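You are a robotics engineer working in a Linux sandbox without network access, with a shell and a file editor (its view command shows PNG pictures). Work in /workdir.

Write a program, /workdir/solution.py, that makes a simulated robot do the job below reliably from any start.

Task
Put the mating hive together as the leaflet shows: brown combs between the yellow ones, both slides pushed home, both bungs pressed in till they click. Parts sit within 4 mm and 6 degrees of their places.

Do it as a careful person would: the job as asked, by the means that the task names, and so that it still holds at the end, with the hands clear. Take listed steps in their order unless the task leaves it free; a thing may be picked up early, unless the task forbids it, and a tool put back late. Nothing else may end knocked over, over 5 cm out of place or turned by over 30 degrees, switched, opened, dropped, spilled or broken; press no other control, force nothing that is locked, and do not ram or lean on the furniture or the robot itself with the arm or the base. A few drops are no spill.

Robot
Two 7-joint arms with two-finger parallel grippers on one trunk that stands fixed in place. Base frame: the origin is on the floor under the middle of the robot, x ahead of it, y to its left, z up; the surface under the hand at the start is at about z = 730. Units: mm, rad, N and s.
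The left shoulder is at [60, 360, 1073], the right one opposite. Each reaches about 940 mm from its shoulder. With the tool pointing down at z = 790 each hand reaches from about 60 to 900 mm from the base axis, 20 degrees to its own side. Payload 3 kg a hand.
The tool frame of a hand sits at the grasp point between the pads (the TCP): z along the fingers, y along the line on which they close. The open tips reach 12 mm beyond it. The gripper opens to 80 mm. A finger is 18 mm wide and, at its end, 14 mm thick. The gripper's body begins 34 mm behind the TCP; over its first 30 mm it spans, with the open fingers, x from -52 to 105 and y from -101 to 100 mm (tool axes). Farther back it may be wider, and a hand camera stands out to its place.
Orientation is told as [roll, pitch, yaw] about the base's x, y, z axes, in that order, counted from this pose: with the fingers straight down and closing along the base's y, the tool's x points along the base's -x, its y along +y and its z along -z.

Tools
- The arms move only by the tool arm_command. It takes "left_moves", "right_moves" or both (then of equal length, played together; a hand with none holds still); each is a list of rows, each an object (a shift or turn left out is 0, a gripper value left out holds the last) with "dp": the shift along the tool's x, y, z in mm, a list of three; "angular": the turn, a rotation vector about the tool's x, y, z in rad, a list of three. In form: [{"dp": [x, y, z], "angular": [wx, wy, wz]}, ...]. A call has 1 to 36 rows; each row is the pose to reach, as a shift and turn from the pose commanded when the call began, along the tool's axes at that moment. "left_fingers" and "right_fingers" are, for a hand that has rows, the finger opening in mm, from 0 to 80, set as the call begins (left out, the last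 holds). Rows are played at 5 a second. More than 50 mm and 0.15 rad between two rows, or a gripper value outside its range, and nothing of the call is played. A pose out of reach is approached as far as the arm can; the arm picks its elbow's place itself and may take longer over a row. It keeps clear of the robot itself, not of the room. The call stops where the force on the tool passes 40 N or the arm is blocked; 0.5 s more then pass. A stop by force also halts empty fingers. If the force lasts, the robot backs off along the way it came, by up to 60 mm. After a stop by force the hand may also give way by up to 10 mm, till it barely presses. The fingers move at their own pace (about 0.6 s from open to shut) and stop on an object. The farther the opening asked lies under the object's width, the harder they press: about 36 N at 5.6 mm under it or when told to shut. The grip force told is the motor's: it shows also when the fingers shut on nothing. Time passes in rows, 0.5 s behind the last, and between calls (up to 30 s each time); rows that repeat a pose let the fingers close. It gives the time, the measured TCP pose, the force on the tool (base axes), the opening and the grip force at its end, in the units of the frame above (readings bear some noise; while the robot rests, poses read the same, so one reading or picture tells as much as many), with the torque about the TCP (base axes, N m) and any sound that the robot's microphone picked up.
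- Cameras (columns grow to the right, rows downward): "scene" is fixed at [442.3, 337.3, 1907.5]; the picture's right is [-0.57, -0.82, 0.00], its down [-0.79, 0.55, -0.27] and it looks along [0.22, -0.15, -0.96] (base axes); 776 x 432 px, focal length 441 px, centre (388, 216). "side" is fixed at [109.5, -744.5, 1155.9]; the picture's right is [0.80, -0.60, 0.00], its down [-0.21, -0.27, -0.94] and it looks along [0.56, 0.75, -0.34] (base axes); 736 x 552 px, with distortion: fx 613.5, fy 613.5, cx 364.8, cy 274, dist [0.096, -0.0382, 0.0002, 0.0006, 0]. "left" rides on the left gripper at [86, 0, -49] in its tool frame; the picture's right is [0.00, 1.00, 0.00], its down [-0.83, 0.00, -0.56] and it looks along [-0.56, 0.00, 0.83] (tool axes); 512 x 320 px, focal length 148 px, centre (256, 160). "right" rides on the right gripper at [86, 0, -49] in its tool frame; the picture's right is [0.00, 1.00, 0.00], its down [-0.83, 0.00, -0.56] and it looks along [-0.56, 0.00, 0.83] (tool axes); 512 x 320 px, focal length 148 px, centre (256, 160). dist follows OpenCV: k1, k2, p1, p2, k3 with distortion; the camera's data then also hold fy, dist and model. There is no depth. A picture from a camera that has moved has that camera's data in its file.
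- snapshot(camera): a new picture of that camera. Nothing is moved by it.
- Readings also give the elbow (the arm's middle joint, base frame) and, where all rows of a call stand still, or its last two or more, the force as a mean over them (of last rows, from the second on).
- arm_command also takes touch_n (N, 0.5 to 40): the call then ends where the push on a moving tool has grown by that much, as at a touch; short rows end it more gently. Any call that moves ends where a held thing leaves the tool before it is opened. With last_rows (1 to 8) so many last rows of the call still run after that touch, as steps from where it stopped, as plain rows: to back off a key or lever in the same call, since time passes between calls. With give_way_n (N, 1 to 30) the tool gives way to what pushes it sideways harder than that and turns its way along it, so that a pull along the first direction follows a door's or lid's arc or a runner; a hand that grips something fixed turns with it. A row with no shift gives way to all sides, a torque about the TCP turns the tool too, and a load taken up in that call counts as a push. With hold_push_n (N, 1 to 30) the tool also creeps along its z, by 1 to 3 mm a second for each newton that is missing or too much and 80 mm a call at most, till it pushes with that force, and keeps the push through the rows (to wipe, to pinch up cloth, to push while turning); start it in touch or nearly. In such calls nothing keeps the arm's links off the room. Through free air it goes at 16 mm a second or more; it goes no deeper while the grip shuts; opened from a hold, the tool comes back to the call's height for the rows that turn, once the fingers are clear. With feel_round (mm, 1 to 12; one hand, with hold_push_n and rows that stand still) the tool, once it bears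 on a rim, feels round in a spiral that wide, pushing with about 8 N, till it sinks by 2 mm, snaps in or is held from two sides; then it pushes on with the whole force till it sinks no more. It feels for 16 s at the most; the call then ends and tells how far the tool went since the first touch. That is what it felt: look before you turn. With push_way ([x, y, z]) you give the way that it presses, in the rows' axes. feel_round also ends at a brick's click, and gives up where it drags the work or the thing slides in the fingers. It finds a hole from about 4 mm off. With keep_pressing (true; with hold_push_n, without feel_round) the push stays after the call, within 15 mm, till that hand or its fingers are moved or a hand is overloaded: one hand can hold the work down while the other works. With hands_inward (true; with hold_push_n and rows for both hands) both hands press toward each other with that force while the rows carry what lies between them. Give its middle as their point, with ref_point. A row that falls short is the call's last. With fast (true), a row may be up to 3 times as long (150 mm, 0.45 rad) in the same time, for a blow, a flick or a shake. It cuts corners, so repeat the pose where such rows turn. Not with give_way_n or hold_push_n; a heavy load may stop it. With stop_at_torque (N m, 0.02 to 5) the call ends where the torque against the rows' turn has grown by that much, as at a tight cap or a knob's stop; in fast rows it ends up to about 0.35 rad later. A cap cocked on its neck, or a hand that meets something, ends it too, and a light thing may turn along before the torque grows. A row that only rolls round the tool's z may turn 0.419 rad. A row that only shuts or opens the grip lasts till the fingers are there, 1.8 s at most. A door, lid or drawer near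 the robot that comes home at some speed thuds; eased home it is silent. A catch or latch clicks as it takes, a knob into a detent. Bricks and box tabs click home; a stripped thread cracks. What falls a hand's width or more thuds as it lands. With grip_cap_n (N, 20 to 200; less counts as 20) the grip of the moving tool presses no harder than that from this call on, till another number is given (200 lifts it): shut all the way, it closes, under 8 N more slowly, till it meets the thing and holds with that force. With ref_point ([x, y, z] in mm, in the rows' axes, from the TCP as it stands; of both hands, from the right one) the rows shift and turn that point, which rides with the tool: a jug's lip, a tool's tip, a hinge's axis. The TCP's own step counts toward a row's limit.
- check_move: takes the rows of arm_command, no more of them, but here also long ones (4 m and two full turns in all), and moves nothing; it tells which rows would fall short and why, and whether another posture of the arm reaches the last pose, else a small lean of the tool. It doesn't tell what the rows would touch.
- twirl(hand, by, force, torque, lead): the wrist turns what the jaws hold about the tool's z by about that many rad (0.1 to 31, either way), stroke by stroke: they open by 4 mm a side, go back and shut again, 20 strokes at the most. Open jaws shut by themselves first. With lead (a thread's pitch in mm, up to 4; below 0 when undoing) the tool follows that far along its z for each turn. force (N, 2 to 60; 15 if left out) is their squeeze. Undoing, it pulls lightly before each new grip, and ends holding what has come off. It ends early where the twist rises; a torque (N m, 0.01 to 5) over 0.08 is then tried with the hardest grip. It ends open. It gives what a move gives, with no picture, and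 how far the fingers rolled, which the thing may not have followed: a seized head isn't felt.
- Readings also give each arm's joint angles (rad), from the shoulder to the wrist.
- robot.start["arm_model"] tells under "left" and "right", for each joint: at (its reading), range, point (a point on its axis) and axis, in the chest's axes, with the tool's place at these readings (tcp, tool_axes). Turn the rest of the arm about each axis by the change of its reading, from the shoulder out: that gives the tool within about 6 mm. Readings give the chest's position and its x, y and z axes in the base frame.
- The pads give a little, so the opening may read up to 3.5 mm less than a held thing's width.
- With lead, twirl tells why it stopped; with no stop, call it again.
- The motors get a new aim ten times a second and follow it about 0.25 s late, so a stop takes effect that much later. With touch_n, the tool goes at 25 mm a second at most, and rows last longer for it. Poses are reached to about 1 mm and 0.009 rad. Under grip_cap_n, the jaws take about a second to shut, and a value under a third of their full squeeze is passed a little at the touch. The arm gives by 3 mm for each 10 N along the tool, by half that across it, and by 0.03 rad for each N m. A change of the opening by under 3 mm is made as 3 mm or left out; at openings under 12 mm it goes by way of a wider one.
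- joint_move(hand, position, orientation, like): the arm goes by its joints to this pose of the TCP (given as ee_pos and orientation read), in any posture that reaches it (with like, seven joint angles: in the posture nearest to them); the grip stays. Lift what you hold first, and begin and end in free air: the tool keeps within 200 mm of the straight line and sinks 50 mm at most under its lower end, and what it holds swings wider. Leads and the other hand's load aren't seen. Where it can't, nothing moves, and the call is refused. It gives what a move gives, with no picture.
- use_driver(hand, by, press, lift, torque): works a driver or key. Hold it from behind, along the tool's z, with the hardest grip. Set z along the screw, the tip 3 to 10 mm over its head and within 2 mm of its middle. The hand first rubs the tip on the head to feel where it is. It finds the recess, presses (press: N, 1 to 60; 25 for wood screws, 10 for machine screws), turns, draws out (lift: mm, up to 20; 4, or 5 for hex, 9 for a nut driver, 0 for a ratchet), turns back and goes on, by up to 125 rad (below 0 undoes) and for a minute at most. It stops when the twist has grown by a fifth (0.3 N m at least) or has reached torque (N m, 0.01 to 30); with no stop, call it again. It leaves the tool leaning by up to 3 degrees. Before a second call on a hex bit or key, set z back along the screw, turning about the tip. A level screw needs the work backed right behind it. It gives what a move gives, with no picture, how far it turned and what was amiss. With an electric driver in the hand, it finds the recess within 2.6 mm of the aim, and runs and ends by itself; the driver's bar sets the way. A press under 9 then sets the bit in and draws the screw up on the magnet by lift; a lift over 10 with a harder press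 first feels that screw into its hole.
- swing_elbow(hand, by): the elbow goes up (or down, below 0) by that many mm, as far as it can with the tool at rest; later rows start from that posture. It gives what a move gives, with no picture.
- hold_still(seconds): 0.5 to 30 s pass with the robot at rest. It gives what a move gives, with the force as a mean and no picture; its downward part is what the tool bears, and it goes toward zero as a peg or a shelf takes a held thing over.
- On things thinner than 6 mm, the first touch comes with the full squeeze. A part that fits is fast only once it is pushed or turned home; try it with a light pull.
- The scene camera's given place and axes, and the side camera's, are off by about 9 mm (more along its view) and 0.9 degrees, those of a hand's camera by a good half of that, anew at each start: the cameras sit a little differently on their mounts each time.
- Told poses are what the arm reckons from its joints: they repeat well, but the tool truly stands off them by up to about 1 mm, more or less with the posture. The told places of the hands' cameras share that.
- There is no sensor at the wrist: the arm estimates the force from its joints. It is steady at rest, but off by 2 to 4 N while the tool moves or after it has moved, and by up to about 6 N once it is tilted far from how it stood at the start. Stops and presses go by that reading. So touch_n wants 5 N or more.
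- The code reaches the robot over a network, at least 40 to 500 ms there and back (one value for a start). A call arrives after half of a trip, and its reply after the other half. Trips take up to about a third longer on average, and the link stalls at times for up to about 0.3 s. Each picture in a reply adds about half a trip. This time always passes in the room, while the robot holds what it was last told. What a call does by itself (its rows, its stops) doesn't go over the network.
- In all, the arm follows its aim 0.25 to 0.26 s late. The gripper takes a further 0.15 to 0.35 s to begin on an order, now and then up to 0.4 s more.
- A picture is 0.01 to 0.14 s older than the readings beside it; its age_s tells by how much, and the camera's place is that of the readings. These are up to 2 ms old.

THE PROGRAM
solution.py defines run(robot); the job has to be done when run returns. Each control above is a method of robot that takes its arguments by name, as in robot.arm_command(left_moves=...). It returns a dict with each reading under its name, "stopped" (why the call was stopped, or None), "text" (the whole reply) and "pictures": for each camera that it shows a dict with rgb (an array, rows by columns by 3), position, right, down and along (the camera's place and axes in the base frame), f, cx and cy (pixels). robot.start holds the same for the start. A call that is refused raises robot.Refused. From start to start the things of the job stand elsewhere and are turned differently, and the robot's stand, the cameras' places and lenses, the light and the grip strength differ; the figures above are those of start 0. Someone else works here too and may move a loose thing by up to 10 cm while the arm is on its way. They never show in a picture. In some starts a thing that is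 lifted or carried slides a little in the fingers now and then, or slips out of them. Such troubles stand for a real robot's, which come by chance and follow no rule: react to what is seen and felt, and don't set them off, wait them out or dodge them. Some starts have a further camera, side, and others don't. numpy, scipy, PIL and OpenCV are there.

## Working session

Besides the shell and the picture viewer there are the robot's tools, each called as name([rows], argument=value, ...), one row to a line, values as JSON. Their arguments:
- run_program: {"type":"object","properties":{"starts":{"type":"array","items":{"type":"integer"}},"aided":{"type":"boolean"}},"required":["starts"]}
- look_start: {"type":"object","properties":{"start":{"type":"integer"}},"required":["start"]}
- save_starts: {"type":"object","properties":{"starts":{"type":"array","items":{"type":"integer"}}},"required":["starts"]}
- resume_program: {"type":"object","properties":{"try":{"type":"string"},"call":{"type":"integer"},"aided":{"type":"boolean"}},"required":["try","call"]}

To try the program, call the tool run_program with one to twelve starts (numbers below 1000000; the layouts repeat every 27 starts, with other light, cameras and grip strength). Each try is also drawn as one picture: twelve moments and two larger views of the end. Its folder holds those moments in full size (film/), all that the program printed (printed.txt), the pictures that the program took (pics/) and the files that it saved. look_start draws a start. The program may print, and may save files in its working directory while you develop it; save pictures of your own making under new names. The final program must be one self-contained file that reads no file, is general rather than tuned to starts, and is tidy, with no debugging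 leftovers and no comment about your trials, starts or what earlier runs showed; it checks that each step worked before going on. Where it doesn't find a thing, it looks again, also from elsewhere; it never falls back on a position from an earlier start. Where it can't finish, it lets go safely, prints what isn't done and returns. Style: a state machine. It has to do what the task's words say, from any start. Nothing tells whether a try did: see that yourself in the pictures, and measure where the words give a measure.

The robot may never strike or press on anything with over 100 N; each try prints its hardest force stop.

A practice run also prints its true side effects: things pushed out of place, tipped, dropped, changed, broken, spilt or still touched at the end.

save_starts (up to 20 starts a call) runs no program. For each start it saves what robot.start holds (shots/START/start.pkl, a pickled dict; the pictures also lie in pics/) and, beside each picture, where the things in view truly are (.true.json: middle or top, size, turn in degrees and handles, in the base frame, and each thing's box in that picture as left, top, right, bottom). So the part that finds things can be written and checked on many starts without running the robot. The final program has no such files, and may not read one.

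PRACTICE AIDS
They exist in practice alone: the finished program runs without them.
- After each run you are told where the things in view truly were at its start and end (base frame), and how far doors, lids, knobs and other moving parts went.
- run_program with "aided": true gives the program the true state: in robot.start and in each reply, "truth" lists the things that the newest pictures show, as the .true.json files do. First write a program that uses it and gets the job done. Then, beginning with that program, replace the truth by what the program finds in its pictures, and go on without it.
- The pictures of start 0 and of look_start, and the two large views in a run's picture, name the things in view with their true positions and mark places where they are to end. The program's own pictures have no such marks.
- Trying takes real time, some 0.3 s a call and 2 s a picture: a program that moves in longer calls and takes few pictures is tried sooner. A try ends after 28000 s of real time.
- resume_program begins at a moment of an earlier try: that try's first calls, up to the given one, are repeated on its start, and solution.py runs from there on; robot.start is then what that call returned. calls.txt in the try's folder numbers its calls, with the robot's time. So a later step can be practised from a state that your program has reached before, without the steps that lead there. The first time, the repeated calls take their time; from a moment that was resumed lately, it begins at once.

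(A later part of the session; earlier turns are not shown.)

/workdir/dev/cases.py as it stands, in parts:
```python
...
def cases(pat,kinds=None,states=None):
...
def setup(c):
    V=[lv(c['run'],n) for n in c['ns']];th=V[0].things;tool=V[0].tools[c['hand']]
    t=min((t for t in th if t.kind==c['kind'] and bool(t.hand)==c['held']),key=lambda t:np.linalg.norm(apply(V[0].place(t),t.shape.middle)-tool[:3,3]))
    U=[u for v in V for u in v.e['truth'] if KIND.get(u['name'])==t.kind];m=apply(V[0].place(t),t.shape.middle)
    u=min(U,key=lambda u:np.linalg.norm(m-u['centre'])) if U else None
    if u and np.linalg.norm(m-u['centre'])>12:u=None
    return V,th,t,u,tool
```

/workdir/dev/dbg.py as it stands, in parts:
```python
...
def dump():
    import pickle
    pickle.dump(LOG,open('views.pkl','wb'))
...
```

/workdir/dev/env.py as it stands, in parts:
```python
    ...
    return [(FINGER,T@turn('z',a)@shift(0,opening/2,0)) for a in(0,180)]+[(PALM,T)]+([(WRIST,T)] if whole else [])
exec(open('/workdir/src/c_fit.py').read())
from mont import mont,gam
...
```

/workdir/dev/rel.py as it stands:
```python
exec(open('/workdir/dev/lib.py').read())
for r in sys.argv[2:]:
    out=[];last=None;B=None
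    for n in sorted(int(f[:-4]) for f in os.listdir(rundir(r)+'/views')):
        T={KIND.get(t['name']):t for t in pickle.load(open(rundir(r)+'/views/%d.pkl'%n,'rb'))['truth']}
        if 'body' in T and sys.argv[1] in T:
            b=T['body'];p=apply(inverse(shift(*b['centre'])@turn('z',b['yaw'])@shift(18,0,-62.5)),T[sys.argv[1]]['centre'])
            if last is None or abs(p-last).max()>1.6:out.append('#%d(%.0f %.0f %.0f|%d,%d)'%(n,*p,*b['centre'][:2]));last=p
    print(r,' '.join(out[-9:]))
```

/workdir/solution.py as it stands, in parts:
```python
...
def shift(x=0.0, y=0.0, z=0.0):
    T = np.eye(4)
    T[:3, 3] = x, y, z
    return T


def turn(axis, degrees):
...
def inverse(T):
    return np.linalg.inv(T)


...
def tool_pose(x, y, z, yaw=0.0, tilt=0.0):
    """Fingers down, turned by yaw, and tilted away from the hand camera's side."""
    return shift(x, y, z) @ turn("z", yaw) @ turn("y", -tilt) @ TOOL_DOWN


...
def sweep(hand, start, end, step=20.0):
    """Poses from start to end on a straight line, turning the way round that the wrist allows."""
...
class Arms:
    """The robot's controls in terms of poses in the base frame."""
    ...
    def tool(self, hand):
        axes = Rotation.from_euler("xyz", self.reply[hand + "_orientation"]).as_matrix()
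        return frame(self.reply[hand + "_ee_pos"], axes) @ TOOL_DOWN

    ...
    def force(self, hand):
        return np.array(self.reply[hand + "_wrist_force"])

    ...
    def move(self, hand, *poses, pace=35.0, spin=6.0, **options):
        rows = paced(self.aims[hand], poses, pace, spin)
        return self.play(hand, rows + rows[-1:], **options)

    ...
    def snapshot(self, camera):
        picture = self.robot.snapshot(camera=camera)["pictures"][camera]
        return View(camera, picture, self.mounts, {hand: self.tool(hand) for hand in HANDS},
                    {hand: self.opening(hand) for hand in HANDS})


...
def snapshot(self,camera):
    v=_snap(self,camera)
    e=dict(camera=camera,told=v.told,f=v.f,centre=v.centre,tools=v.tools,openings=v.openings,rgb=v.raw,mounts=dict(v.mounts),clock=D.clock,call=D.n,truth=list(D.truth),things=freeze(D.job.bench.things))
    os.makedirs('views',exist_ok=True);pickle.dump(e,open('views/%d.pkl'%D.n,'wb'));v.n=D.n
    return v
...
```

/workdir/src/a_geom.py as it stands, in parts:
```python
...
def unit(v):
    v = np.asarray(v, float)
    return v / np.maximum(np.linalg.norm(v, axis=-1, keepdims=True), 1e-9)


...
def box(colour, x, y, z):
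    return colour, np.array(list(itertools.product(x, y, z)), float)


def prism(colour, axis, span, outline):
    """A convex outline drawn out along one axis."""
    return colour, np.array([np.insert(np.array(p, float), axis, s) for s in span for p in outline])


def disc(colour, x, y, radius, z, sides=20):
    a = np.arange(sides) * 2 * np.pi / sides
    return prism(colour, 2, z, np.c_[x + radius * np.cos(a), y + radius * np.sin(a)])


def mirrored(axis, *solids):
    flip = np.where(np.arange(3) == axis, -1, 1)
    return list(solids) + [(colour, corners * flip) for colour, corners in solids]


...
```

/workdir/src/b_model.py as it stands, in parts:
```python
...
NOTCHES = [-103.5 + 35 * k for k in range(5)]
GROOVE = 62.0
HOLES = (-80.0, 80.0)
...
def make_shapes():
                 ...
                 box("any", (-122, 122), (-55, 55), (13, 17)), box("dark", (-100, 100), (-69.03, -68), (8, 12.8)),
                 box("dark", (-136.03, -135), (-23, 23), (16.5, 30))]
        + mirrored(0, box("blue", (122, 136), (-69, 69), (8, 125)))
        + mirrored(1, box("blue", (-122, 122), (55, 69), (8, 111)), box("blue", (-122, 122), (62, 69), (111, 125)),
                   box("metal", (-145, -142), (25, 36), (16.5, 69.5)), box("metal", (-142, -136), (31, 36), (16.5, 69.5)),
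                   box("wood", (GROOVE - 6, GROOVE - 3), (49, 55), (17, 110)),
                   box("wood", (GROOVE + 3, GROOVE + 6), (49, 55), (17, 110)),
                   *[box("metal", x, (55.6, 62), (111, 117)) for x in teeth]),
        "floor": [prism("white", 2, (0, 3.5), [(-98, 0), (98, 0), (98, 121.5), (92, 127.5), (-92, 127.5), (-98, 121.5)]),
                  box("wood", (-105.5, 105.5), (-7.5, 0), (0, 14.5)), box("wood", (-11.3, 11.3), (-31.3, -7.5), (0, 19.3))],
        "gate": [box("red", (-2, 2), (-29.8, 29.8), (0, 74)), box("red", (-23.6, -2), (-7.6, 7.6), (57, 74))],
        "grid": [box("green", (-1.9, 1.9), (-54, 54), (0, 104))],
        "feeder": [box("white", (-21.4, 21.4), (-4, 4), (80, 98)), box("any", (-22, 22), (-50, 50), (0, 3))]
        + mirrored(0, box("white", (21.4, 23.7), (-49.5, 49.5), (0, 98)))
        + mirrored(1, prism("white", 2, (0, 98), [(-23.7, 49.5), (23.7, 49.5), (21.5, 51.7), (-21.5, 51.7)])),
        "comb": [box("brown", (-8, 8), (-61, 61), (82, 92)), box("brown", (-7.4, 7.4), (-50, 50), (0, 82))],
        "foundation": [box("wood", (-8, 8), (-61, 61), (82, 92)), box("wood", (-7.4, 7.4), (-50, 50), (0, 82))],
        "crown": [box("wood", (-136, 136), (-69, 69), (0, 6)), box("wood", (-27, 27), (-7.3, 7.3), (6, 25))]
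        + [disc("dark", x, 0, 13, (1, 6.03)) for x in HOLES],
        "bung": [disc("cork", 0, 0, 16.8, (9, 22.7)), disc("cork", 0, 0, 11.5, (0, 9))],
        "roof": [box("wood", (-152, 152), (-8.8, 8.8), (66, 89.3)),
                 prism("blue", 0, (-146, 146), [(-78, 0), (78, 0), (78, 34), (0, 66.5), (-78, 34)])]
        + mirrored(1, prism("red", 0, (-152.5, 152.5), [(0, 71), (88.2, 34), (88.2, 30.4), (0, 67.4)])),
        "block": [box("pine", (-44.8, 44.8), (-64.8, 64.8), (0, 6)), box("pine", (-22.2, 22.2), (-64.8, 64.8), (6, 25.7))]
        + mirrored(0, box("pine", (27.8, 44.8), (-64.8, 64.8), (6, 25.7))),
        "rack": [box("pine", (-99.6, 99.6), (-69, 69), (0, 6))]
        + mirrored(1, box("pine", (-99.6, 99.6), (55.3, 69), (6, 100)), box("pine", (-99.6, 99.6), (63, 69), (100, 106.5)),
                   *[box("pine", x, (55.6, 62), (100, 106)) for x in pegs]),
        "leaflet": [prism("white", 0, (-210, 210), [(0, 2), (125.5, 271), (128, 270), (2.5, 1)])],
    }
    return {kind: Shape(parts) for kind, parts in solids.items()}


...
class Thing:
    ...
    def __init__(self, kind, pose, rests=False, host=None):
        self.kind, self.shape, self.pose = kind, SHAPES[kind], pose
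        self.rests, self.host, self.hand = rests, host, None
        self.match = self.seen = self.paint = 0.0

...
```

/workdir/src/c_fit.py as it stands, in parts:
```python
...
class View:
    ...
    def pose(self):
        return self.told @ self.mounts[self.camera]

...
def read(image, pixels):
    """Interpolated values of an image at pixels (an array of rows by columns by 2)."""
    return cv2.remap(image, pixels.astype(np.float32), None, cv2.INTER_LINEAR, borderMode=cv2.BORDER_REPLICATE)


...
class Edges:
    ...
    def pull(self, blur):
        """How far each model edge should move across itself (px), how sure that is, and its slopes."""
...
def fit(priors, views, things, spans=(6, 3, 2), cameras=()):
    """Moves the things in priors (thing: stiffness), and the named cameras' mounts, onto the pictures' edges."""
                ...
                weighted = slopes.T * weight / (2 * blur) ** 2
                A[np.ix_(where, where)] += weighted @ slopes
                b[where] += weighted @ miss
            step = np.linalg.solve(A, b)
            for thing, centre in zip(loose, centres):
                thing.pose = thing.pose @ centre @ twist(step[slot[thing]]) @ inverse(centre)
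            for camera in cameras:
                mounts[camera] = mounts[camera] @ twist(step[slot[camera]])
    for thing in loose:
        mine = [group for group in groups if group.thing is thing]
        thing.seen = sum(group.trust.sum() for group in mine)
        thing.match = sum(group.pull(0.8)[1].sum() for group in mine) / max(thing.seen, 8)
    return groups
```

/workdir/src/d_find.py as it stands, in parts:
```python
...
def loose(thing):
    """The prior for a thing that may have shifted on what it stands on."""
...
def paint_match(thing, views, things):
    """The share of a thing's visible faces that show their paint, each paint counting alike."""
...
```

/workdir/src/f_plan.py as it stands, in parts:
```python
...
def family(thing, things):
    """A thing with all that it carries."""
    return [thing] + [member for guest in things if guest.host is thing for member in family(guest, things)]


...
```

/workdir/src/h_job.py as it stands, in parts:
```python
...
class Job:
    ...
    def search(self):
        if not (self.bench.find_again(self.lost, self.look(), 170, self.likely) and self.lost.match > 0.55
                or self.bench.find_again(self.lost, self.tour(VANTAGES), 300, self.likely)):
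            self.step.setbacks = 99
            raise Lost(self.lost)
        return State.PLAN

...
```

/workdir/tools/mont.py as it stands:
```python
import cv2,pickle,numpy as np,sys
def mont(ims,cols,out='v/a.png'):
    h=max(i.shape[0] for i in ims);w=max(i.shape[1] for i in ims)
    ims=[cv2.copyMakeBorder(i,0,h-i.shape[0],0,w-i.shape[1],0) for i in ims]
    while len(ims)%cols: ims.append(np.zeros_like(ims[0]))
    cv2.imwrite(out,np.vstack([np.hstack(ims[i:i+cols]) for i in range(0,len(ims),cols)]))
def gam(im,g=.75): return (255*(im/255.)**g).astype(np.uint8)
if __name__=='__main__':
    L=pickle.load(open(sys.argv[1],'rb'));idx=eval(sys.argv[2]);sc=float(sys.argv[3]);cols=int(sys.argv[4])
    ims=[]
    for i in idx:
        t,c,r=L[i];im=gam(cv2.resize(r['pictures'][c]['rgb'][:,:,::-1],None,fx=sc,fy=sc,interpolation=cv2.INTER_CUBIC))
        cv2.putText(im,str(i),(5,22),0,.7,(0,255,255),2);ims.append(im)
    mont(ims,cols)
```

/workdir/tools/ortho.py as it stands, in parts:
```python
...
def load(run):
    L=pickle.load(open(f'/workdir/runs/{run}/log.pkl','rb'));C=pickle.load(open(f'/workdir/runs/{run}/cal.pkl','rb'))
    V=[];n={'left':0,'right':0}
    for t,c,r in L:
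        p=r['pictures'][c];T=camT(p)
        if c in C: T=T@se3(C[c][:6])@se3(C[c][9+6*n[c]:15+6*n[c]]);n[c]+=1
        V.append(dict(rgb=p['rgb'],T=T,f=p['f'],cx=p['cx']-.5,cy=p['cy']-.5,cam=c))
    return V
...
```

```bash
cd /workdir && python dev/rel.py crown 019_start25 019_start16 019_start6 019_start4; cat > dev/p1.py <<'EOF'
import sys,pickle
def run(robot):
    sys.stdout=open('log.txt','w',buffering=1);np.set_printoptions(suppress=True,linewidth=200)
    a=Arms(robot);h='right';T=a.tool(h);k=0
    def snap():
        nonlocal k
        r=robot.snapshot(camera='left');L=r['truth'];L=L['things'] if isinstance(L,dict) else L
        pickle.dump(r['pictures']['left'],open('p%d.pkl'%k,'wb'));k+=1
        print(k,(inverse(T)@a.tool(h))[:3,3].round(1),a.force(h),[(u['name'][:9],u['centre']) for u in L if u['name'] in('hive body','hive roof','crown board')])
    print(T.round(2));snap()
    for d in [(0,0,2),(6,0,2),(-6,0,2),(6,0,2),(0,0,2),(0,6,2),(0,-6,2),(0,6,2),(0,0,2)]:
        a.move(h,shift(z=d[2])@T@shift(d[0],d[1],0),pace=1.5);snap()
    a.move(h,shift(z=120)@T,pace=5)
    a.move(h,shift(z=150)@T,shift(0,40,170)@T@turn('y',-35),pace=15)
    a.move('left',*sweep('left',a.tool('left'),tool_pose(640,330,900,-80,45)));snap()
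EOF
(cat src/[a-y]*.py dev/p1.py) > solution.py
```

```text
019_start25 #90(-430 27 14|875,23) #99(-430 32 14|877,23) #102(-432 31 14|878,21) #112(-435 30 14|880,19) #273(-447 114 14|730,6) #463(-1 -3 156|730,5) #467(0 -3 144|730,5) #470(-1 -3 138|730,5) #710(0 -1 138|730,5)
019_start16 #39(-390 -4 14|813,29) #58(-390 -6 14|815,29) #98(-413 33 14|742,10) #125(-415 32 14|742,8) #129(-417 40 14|741,6) #292(-358 107 14|741,6) #329(-1 -2 158|741,6) #333(-1 0 144|741,6) #336(-1 0 138|741,6)
019_start6 #374(-2 0 138|731,35) #379(-1 3 138|729,35) #502(3 5 138|729,36) #543(5 5 138|729,36) #703(5 3 138|730,36) #716(5 5 138|730,36) #1187(7 4 138|731,36) #1333(7 6 138|731,36) #1340(7 4 138|731,36)
019_start4 #52(-398 -43 14|830,88) #65(-476 21 14|819,12) #105(-441 99 14|741,47) #363(-445 98 14|742,43) #482(0 -2 156|742,43) #486(0 0 144|742,43) #489(-2 0 144|742,43) #492(-2 1 138|742,43) #785(0 1 138|742,43)
```

resume_program(try="019_start16", call=568, aided=true)

```text
start 16: the program ran to its end; ended at 1173 s after 23 calls; force stops 1, the hardest at 40 N; side effects: hive roof is still touched; picture: runs/020_start16/film.png
truly, at the start (base frame, mm): hive body middle [808.0, 29.0, 792.0], turned -89.0 degrees; floor slide middle [611.0, 1.0, 740.0], turned -92.0 degrees; entrance slide middle [661.0, -168.0, 772.0], turned -107.0 degrees; queen grid middle [642.0, -229.0, 788.0], turned -107.0 degrees; syrup feeder middle [587.0, -341.0, 779.0], turned -92.0 degrees; foundation frame middle [612.0, 228.0, 794.0], turned -90.0 degrees; comb frame middle [612.0, 348.0, 794.0], turned -90.0 degrees; comb frame middle [612.0, 268.0, 794.0], turned -90.0 degrees; comb frame middle [613.0, 188.0, 794.0], turned -90.0 degrees; foundation frame middle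 [612.0, 308.0, 794.0], turned -90.0 degrees; crown board middle [809.0, 401.0, 743.0], turned 101.0 degrees; hive roof middle [916.0, -346.0, 775.0], turned 130.0 degrees; cork bung middle [680.0, -320.0, 741.0], turned -20.0 degrees; cork bung middle [697.0, -401.0, 741.0], turned -124.0 degrees; frame rack middle [612.0, 268.0, 783.0], turned -90.0 degrees; slotted block middle [650.0, -204.0, 743.0], turned -107.0 degrees
truly, at the end (base frame, mm): hive body middle [742.0, 6.0, 792.0], turned -94.0 degrees; floor slide middle [715.0, -9.0, 748.0], turned -94.0 degrees; entrance slide middle [753.0, 138.0, 785.0], turned -94.0 degrees; queen grid middle [737.0, -72.0, 800.0], turned -94.0 degrees; syrup feeder middle [734.0, -108.0, 797.0], turned -95.0 degrees; foundation frame middle [739.0, -49.0, 805.0], turned 85.0 degrees; comb frame middle [742.0, -15.0, 805.0], turned 86.0 degrees; comb frame middle [746.0, 56.0, 805.0], turned 86.0 degrees; comb frame middle [744.0, 20.0, 805.0], turned 86.0 degrees; foundation frame middle [749.0, 91.0, 805.0], turned 85.0 degrees; crown board middle [741.0, -12.0, 868.0], turned 86.0 degrees; hive roof middle [739.0, 0.0, 1057.0], turned -94.0 degrees; cork bung middle [879.0, 590.0, 747.0], turned -47.0 degrees; frame rack middle [612.0, 268.0, 783.0], turned -90.0 degrees; slotted block middle [650.0, -203.0, 743.0], turned -106.0 degrees; leaflet middle [1089.0, 329.0, 863.0], turned -98.0 degrees
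```

```bash
cd /workdir && cat runs/020_start16/log.txt; python - <<'EOF'
import pickle,cv2,numpy as np
p=pickle.load(open('runs/020_start16/p10.pkl','rb'))
im=cv2.resize(p['rgb'][:,:,::-1],None,fx=2,fy=2,interpolation=cv2.INTER_CUBIC)
im=(255*(im/255.)**0.7).astype('u1')
cv2.imwrite('v/a.png',im[0:500,150:900])
EOF
```

```text
[[  0.07   1.     0.04 741.2 ]
 [  0.86  -0.08   0.5  -12.9 ]
 [  0.5    0.    -0.87 928.9 ]
 [  0.     0.     0.     1.  ]]
1 [-0.  0.  0.] [-0.2  0.6 -1.6] [('hive body', [741.0, 6.0, 792.0]), ('crown boa', [740.0, -11.0, 868.0]), ('hive roof', [741.0, -13.0, 888.0])]
2 [ 0.9  0.2 -0.6] [ 0.6  0.7 -0.9] [('hive body', [741.0, 6.0, 792.0]), ('crown boa', [740.0, -11.0, 868.0]), ('hive roof', [741.0, -13.0, 889.0])]
3 [ 5.4  0.  -2.2] [ 0.3 -3.3 -4.3] [('hive body', [741.0, 6.0, 792.0]), ('crown boa', [740.0, -11.0, 868.0]), ('hive roof', [742.0, -10.0, 893.0])]
4 [-1.6 -0.1 -0.7] [4.1 4.8 0.1] [('hive body', [741.0, 6.0, 792.0]), ('crown boa', [740.0, -12.0, 868.0]), ('hive roof', [741.0, -15.0, 888.0])]
5 [ 3.6  0.2 -2.6] [ 0.6 -0.6 -2.4] [('hive body', [741.0, 6.0, 792.0]), ('crown boa', [740.0, -12.0, 868.0]), ('hive roof', [742.0, -12.0, 892.0])]
6 [ 1.3 -0.2 -1.5] [ 1.3  0.1 -4.8] [('hive body', [741.0, 6.0, 792.0]), ('crown boa', [740.0, -12.0, 868.0]), ('hive roof', [741.0, -13.0, 890.0])]
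7 [ 1.2  4.5 -1.4] [-5.3  1.6 -1.4] [('hive body', [744.0, 6.0, 792.0]), ('crown boa', [743.0, -12.0, 868.0]), ('hive roof', [745.0, -13.0, 890.0])]
8 [ 0.3 -3.1 -2.5] [ 5.8  0.  -1.9] [('hive body', [742.0, 6.0, 792.0]), ('crown boa', [741.0, -12.0, 868.0]), ('hive roof', [738.0, -14.0, 890.0])]
9 [ 1.6  3.2 -1.4] [-4.4 -0.1 -0.7] [('hive body', [742.0, 6.0, 792.0]), ('crown boa', [741.0, -12.0, 868.0]), ('hive roof', [744.0, -12.0, 890.0])]
10 [ 1.5 -0.9 -1.3] [ 0.   0.5 -1.5] [('hive body', [742.0, 6.0, 792.0]), ('crown boa', [741.0, -12.0, 868.0]), ('hive roof', [740.0, -12.0, 890.0])]
11 [ 108.9   -3.1 -127.6] [ 0.1 -0.3 -1.9] [('hive body', [742.0, 6.0, 792.0]), ('crown boa', [741.0, -12.0, 868.0]), ('hive roof', [739.0, -1.0, 1057.0])]
```

View /workdir/v/a.png

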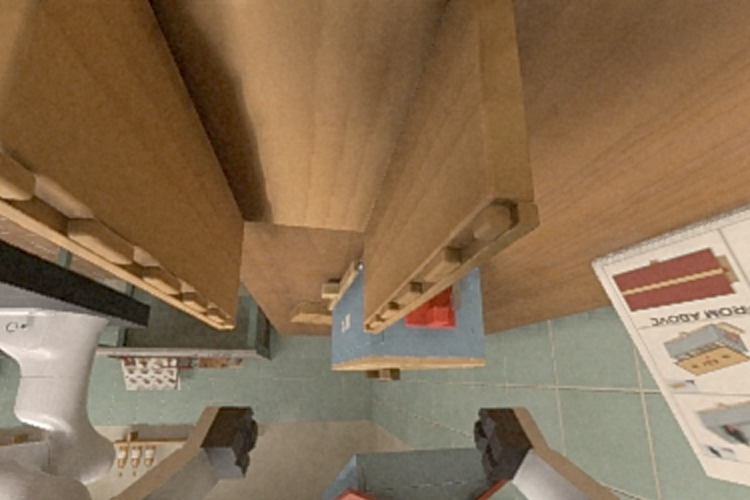

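```bash
cd /workdir && python - <<'EOF'
import re
p='src/b_model.py';s=open(p).read()
s=s.replace('GROOVE = 62.0','GROOVE = 61.5')
s=s.replace('''[prism("white", 2, (0, 3.5), [(-98, 0), (98, 0), (98, 121.5), (92, 127.5), (-92, 127.5), (-98, 121.5)]),
                  box("wood", (-105.5, 105.5), (-7.5, 0), (0, 14.5)), box("wood", (-11.3, 11.3), (-31.3, -7.5), (0, 19.3))]''',
'''[prism("white", 2, (0, 3.5), [(-98.4, 0), (98.4, 0), (98.4, 121.5), (92, 127.5), (-92, 127.5), (-98.4, 121.5)]),
                  box("wood", (-105.5, 105.5), (-7.3, 0), (0.6, 15)), box("wood", (-11.3, 11.3), (-30.7, -7.3), (0.6, 19.3))]''')
s=s.replace('''[box("white", (-21.4, 21.4), (-4, 4), (80, 98)), box("any", (-22, 22), (-50, 50), (0, 3))]
        + mirrored(0, box("white", (21.4, 23.7), (-49.5, 49.5), (0, 98)))
        + mirrored(1, prism("white", 2, (0, 98), [(-23.7, 49.5), (23.7, 49.5), (21.5, 51.7), (-21.5, 51.7)]))''',
'''[box("white", (-21.1, 21.1), (-4, 4), (80, 98.4)), box("any", (-20, 20), (-48, 48), (0, 3))]
        + mirrored(0, box("white", (21.1, 23.1), (-49.1, 49.1), (1.5, 98.4)))
        + mirrored(1, prism("white", 2, (1.5, 98.4), [(-23.1, 49.1), (23.1, 49.1), (21.1, 51.1), (-21.1, 51.1)]))''')
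s=s.replace('''[box("wood", (-136, 136), (-69, 69), (0, 6)), box("wood", (-27, 27), (-7.3, 7.3), (6, 25))]
        + [disc("dark", x, 0, 13, (1, 6.03)) for x in HOLES]''','''[box("wood", (-136.3, 136.3), (-69, 69), (1, 7)), box("wood", (-27, 27), (-7.3, 7.3), (7, 26)),
                  box("any", (-110, 110), (-45, 45), (0, 1))] + [disc("dark", x, 0, 13, (2, 7.03)) for x in HOLES]''')
s=s.replace('''[disc("cork", 0, 0, 16.8, (9, 22.7)), disc("cork", 0, 0, 11.5, (0, 9))]''','''[disc("cork", 0, 0, 16.8, (7.7, 22.4)), disc("cork", 0, 0, 11.5, (0, 7.7))]''')
s=s.replace('''prism("red", 0, (-152.5, 152.5), [(0, 71), (88.2, 34), (88.2, 30.4), (0, 67.4)])''','''prism("red", 0, (-153, 153), [(0, 72), (88.7, 34), (88.7, 30.4), (0, 68.4)])''')
s=s.replace('''[box("pine", (-44.8, 44.8), (-64.8, 64.8), (0, 6)), box("pine", (-22.2, 22.2), (-64.8, 64.8), (6, 25.7))]
        + mirrored(0, box("pine", (27.8, 44.8), (-64.8, 64.8), (6, 25.7)))''','''[box("pine", (-44.8, 44.8), (-64.4, 64.4), (1.2, 6)), box("pine", (-22.2, 22.2), (-64.4, 64.4), (6, 25.7)),
                  box("any", (-35, 35), (-55, 55), (0, 1.2))] + mirrored(0, box("pine", (27.8, 44.8), (-64.4, 64.4), (6, 25.7)))''')
s=s.replace('''[box("pine", (-99.6, 99.6), (-69, 69), (0, 6))]''','''[box("pine", (-99.6, 99.6), (-69, 69), (1.8, 6)), box("any", (-90, 90), (-60, 60), (0, 1.8))]''')
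open(p,'w').write(s)
p='src/c_fit.py';s=open(p).read()
s=s.replace('''    for thing in loose:
        mine = [group for group in groups if group.thing is thing]
        thing.seen = sum(group.trust.sum() for group in mine)
        thing.match = sum(group.pull(0.8)[1].sum() for group in mine) / max(thing.seen, 8)
    return groups

''','''    for thing in loose:
        grade(thing, [group for group in groups if group.thing is thing])


def grade(thing, groups):
    """Notes how many of a thing's edges should show, what share of them does, and that share for the worst direction."""
    expected, met = np.zeros((2, 3, 3))
    for group in groups:
        _, weight, slopes, _ = group.pull(0.8)
        ways = unit(slopes[:, :3])
        expected += ways.T * group.trust @ ways
        met += ways.T * weight @ ways
    thing.seen = np.trace(expected)
    thing.match = np.trace(met) / max(thing.seen, 8)
    thing.weakest = np.linalg.eigvals(np.linalg.solve(expected + 6 * np.eye(3), met + 3 * np.eye(3))).real.min()
''')
open(p,'w').write(s)
p='src/b_model.py';s=open(p).read()
s=s.replace('self.match = self.seen = self.paint = 0.0','self.match = self.weakest = self.seen = self.paint = 0.0')
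open(p,'w').write(s)
EOF
grep -n "fit(" dev/refine.py dev/lib.py | head; cat > dev/t_pres.py <<'EOF'
exec(open('/workdir/dev/cases.py').read())
rng=np.random.default_rng(int(sys.argv[1]));out=[]
C=[c for c in cases('019*',states=('APPROACH','GRIP','CHECK','INSERT')) if not c['held']]
for c in C[int(sys.argv[1])::2]:
    V,th,t,u,tool=setup(c)
    if u is None:continue
    p0=t.pose.copy();fam=[(m,m.pose.copy()) for m in family(t,th)]
    for k in range(1 if t.host else 5):
        a=rng.uniform(0,6.28);d=0 if k==0 else rng.uniform(8,100) if k<3 else rng.uniform(8,60)
        M=shift(d*np.cos(a),d*np.sin(a)) if k<3 else p0@shift(*(np.eye(3)[k-3]*d*np.sign(a-3.14)))@inverse(p0)
        for m,p in fam:m.pose=M@p
        fit({t:loose(t)},V,th,(3,2) if t.host else (6,3,2) if len(V)>1 else (4,2))
        out.append((c['kind'],c['state'],k,np.linalg.norm(t.middle-u['centre']),t.match,t.weakest,paint_match(t,V,th),t.seen,c['run'],c['ns'],bool(t.host)))
pickle.dump(out,open('/tmp/pres%s.pkl'%sys.argv[1],'wb'))
EOF
export OMP_NUM_THREADS=1 OPENBLAS_NUM_THREADS=1; time (python dev/t_pres.py 0 & python dev/t_pres.py 1; wait)
cat > /tmp/sp.py <<'EOF'
import pickle,numpy as np
np.set_printoptions(precision=2,suppress=True)
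O=sum((pickle.load(open('/tmp/pres%d.pkl'%k,'rb')) for k in(0,1)),[])
for kind,h in sorted({(o[0],o[10]) for o in O}):
    R=np.array([o[3:8] for o in O if (o[0],o[10])==(kind,h) and o[2]==0]);W=np.array([o[3:8] for o in O if (o[0],o[10])==(kind,h) and o[3]>6 and o[2]]).reshape(-1,5)
    print(kind,'hosted'*h,len(R),'err',np.percentile(R[:,0],[50,90]),'RIGHT min m,w,p',R[:,1:4].min(0),'p10',np.percentile(R[:,1:4],10,0),'| WRONG',len(W),*(['max',W[:,1:4].max(0),'p90',np.percentile(W[:,1:4],90,0)] if len(W) else []))
EOF
python /tmp/sp.py
```

```text
dev/refine.py:27:    G=fit({t:pr},V,th,(4,2))
block  26 err [1.39 2.42] RIGHT min m,w,p [0.62 0.31 0.5 ] p10 [0.66 0.49 0.5 ] | WRONG 104 max [0.6  0.53 0.5 ] p90 [0.52 0.38 0.5 ]
body  146 err [0.99 1.81] RIGHT min m,w,p [0.53 0.43 0.4 ] p10 [0.66 0.53 0.56] | WRONG 537 max [0.65 0.44 0.79] p90 [0.52 0.33 0.62]
bung  20 err [1.17 2.29] RIGHT min m,w,p [0.48 0.47 0.5 ] p10 [0.55 0.5  0.5 ] | WRONG 80 max [0.39 0.4  0.5 ] p90 [0.27 0.3  0.5 ]
bung hosted 7 err [3.97 4.66] RIGHT min m,w,p [0.54 0.44 0.5 ] p10 [0.63 0.47 0.5 ] | WRONG 0
comb hosted 54 err [1.32 1.79] RIGHT min m,w,p [0.67 0.47 0.54] p10 [0.71 0.54 0.65] | WRONG 0
crown  11 err [0.8  1.32] RIGHT min m,w,p [0.67 0.59 0.22] p10 [0.68 0.59 0.29] | WRONG 43 max [0.65 0.32 0.59] p90 [0.58 0.27 0.54]
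crown hosted 21 err [1.01 1.92] RIGHT min m,w,p [0.63 0.37 0.21] p10 [0.7  0.55 0.29] | WRONG 0
feeder  12 err [0.94 1.54] RIGHT min m,w,p [0.66 0.6  0.56] p10 [0.66 0.62 0.6 ] | WRONG 47 max [0.46 0.28 0.78] p90 [0.37 0.27 0.72]
feeder hosted 6 err [1.16 2.12] RIGHT min m,w,p [0.77 0.69 0.33] p10 [0.78 0.7  0.35] | WRONG 0
floor  16 err [1.01 1.6 ] RIGHT min m,w,p [0.74 0.62 0.51] p10 [0.76 0.64 0.55] | WRONG 63 max [0.64 0.36 0.65] p90 [0.52 0.34 0.6 ]
foundation hosted 31 err [1.55 6.36] RIGHT min m,w,p [0.66 0.32 0.1 ] p10 [0.7  0.36 0.31] | WRONG 0
gate hosted 19 err [1.51 3.53] RIGHT min m,w,p [0.71 0.5  0.08] p10 [0.77 0.56 0.36] | WRONG 0
grid hosted 18 err [1.17 2.01] RIGHT min m,w,p [0.44 0.41 0.59] p10 [0.47 0.43 0.64] | WRONG 0
rack  59 err [0.93 1.4 ] RIGHT min m,w,p [0.52 0.39 0.5 ] p10 [0.59 0.49 0.5 ] | WRONG 231 max [0.62 0.45 0.5 ] p90 [0.51 0.33 0.5 ]
roof  10 err [1.43 2.61] RIGHT min m,w,p [0.77 0.53 0.54] p10 [0.77 0.53 0.54] | WRONG 36 max [0.74 0.4  0.78] p90 [0.65 0.23 0.63]
roof hosted 4 err [1.83 2.54] RIGHT min m,w,p [0.73 0.58 0.8 ] p10 [0.73 0.6  0.8 ] | WRONG 0
real	1m24.550s
user	2m45.533s
sys	0m1.216s
```

```bash
cd /workdir && for s in 25 4; do echo == $s; awk '/^INSERT \[crown/{p=1} /^PLAN \[bung 1/{p=0} p' runs/019_start$s/log.txt | sed "s/'//g;s/left_//;s/right_//" | cut -c1-130 | head -24; done; echo; grep -h "(held)" runs/019*/log.txt | python -c "
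import sys,re,numpy as np
R=[]
for l in sys.stdin:
    m=re.search(r'(\w+)\(held\) m(\S+) .* d\[(.*?)\] (\S+)deg',l);R.append((np.linalg.norm([float(x) for x in m[3].split()]),float(m[4]),m[1],m[2]))
print([(round(r[0],1),)+r[1:] for r in sorted(R)[-8:]],[(round(r[0],1),)+r[1:] for r in sorted(R,key=lambda r:r[1])[-8:]])"
grep -h -B3 "miss \[" runs/019*/log.txt | grep -v "^--" | awk '/^CHECK/{s=$2 $3} /see/{k=$0} /miss/{print k}' | grep bung | cut -c1-120;  grep -h "snap" runs/019*/log.txt | cut -c1-160
```

```text
== 25
INSERT [crown board] #462 674s cpu57
   see v[463, 464] crown(held) m0.51 p0.34 n291 d[-0.9  0.3 -0.7] 0.7deg err[2.4 0.2 0.4] yaw90/-90 tilt0
   see v[463, 464] body m0.54 p0.76 n367 d[ 0.3 -0.4  0. ] 0.1deg err[ 0.1  0.1 -0.3] yaw-89/-90 tilt0
     #465 677s l 6r {touch_n: 9} [728.7, -13.1, 882.4] F[-1.0, 0.1, -1.1] op55.7 
     #466 678s l 2r {touch_n: 9} [728.7, -13.1, 882.6] F[-1.0, 0.1, -1.0] op55.7 
   see v[467, 468] crown(held) m0.49 p0.33 n304 d[ 0.   0.1 -0.2] 0.2deg err[3.  0.3 0.7] yaw90/-90 tilt0
   see v[467, 468] body m0.72 p0.78 n225 d[-0.1  0.4 -0. ] 0.1deg err[ 0.   0.5 -0.4] yaw-89/-90 tilt0
     #469 681s l 7r {touch_n: 8} [728.4, -12.4, 877.7] F[-1.1, -1.3, 0.0] op55.7 
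   see v[470, 471] crown(held) m0.47 p0.35 n308 d[-0.1  0.1  0.1] 0.3deg err[2.9 0.  0.8] yaw90/-90 tilt0
   see v[470, 471] body m0.69 p0.79 n217 d[0.2 0.7 0. ] 0.0deg err[ 0.2  1.2 -0.3] yaw-89/-90 tilt0
     #472 683s l 6r {touch_n: 7} [728.5, -12.1, 876.5] F[-1.1, -2.9, 1.9] op56.0 
RELEASE [crown board] #472 683s cpu58
     #473 686s l 4r {fingers: 78.0} [728.3, -12.1, 876.7] F[0.4, -0.8, -0.6] op77.8 
     #474 688s l 7r  [728.2, -11.9, 919.8] F[-0.5, -0.9, -0.3] op77.8 
CHECK [crown board] #474 688s cpu58
   see v[475, 476] body m0.71 p0.82 n237 d[-0.5  0.9 -0. ] 0.0deg err[-0.3  2.2 -0.3] yaw-89/-90 tilt0
   see v[475, 476] crown m0.72 p0.41 n423 d[-1.9 -0.8  2. ] 1.0deg err[-0.2  0.6  0.7] yaw89/-91 tilt0
   miss [-0.82  1.94  2.01  0.    0.   -0.02]
CHOOSE [crown board] #476 688s cpu58
== 4
INSERT [crown board] #481 751s cpu57
   see v[482, 483] crown(held) m0.55 p0.33 n289 d[ 1.9  0.1 -1.6] 0.5deg err[-0.5 -0.2  0.7] yaw-90/-90 tilt0
   see v[482, 483] body m0.68 p0.85 n240 d[ 0.5 -0.3  0. ] 0.1deg err[-0.1 -0.3 -0.2] yaw-90/-90 tilt0
     #484 754s l 7r {touch_n: 9} [745.2, 24.9, 881.6] F[1.9, 1.9, -1.3] op55.8 
     #485 755s l 2r {touch_n: 9} [744.3, 25.0, 882.3] F[2.2, 1.7, -1.6] op55.8 
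   see v[486, 487] crown(held) m0.66 p0.32 n285 d[ 0.4 -0.5 -0.1] 0.6deg err[-0.1 -0.4  0.5] yaw-89/-90 tilt0
   see v[486, 487] body m0.78 p0.84 n187 d[0.  1.5 0. ] 0.1deg err[-0.1  1.3 -0.2] yaw-90/-90 tilt0
     #488 756s l 2r {touch_n: 9} [744.3, 27.0, 882.9] F[1.9, 1.3, -2.2] op55.8 
   see v[489, 490] crown(held) m0.67 p0.32 n286 d[-0.2  0.   0.1] 0.1deg err[ 0.1 -0.4  1. ] yaw-90/-90 tilt0
   see v[489, 490] body m0.78 p0.83 n196 d[0.  0.2 0. ] 0.0deg err[-0.1  1.4 -0.2] yaw-90/-90 tilt0
     #491 759s l 7r {touch_n: 8} [745.0, 27.2, 877.5] F[2.2, 1.4, -1.0] op55.8 
   see v[492, 493] crown(held) m0.66 p0.31 n283 d[ 0.2 -0.  -0.2] 0.1deg err[-0.5 -0.2  0.7] yaw-90/-90 tilt0
   see v[492, 493] body m0.80 p0.87 n190 d[-0.1  0.1  0. ] 0.0deg err[-0.2  1.5 -0.2] yaw-90/-90 tilt0
     #494 762s l 6r {touch_n: 7} [744.9, 27.1, 877.5] F[3.2, 1.7, 4.5] op55.8 
RELEASE [crown board] #494 762s cpu59
     #495 764s l 4r {fingers: 78.0} [744.8, 27.1, 877.5] F[2.1, 1.4, -0.4] op77.8 
     #496 766s l 7r  [744.3, 26.9, 918.9] F[1.1, 1.0, -1.3] op77.8 
CHECK [crown board] #496 766s cpu59
   see v[497, 498] body m0.76 p0.87 n267 d[0.2 0.8 0. ] 0.1deg err[-0.   2.3 -0.2] yaw-90/-90 tilt0
   see v[497, 498] crown m0.72 p0.34 n409 d[-0.  -0.5  2.1] 0.4deg err[-0.9  0.1  0.9] yaw-90/-90 tilt0
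   miss [ 0.55  0.05  2.08  0.01 -0.   -0.  ]
CHOOSE [crown board] #498 766s cpu59

[(np.float64(3.0), 0.2, 'comb', '0.71'), (np.float64(3.1), 0.5, 'grid', '0.75'), (np.float64(3.2), 0.7, 'grid', '0.71'), (np.float64(3.4), 0.9, 'comb', '0.70'), (np.float64(3.4), 2.0, 'floor', '0.79'), (np.float64(3.5), 0.3, 'roof', '0.68'), (np.float64(3.9), 2.0, 'floor', '0.30'), (np.float64(8.1), 3.1, 'comb', '0.66')] [(np.float64(1.1), 1.9, 'bung', '0.68'), (np.float64(3.9), 2.0, 'floor', '0.30'), (np.float64(3.4), 2.0, 'floor', '0.79'), (np.float64(0.8), 2.0, 'grid', '0.41'), (np.float64(0.6), 2.0, 'foundation', '0.75'), (np.float64(1.0), 2.0, 'comb', '0.53'), (np.float64(2.1), 2.5, 'comb', '0.74'), (np.float64(8.1), 3.1, 'comb', '0.66')]
   see v[532, 533] bung m0.77 p0.50 n33 d[0.8 0.  0.6] 0.2deg err[-0.5 -0.4 -2. ] yaw-94/-116 tilt2
   see v[602, 603] bung m0.78 p0.50 n37 d[0.8 0.5 0.8] 0.4deg err[-0.4  0.3 -2. ] yaw148/83 tilt1
   see v[633, 634] bung m0.76 p0.50 n36 d[ 0.2 -0.1  0.5] 0.1deg err[-0.3 -0.4 -1.9] yaw119/121 tilt2
   see v[802, 803] bung m0.79 p0.50 n29 d[0.5 0.  0.4] 0.1deg err[ 0.5  0.7 -0.6] yaw-90/-54 tilt0
   see v[502, 503] bung m0.36 p0.50 n28 d[ 0.   0.5 -0.1] 0.0deg err[-2.3 -4.1 -1.4] yaw-90/-23 tilt11
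   see v[478, 479] bung m0.82 p0.50 n36 d[0.1 0.  0.4] 0.1deg err[-1.1 -1.7 -2.3] yaw86/75 tilt1
   see v[506, 507] bung m0.75 p0.50 n33 d[-0.8 -0.3  0.4] 0.1deg err[ 0.  -1.7 -1.7] yaw116/102 tilt3
    self.arms.snapshot('scene');print('   TRUE',[(KIND[u['name']],u['centre'],u['yaw'],u['tilt']) for u in D.truth if KIND.get(u['name']) in(self.step.kind,self
     #529 1060s r 21r {'touch_n': 32} [729.5, -90.4, 891.2] F[-0.4, -1.5, 3.7] op0.0 ['heard: snap', 'stops so far: 1, the hardest at 40 N', 'stopped in row 20 
     #599 930s r 21r {'touch_n': 32} [725.0, -89.2, 890.9] F[2.1, 0.1, 3.7] op0.0 ['heard: snap', 'stopped in row 20 (right hand): TOUCH']
     #630 981s r 21r {'touch_n': 32} [735.1, 68.7, 892.8] F[0.1, -1.6, 24.0] op0.0 ['heard: snap']
     #799 1335s r 21r {'touch_n': 32} [739.3, -48.4, 891.8] F[-3.8, -0.6, 28.6] op0.0 ['heard: snap']
     #475 724s r 21r {'touch_n': 32} [730.3, -110.6, 890.0] F[-7.3, -4.7, 27.7] op0.0 ['heard: snap']
     #503 771s r 21r {'touch_n': 32} [749.3, 47.4, 892.1] F[-4.0, -5.9, 27.1] op0.0 ['heard: snap']
```

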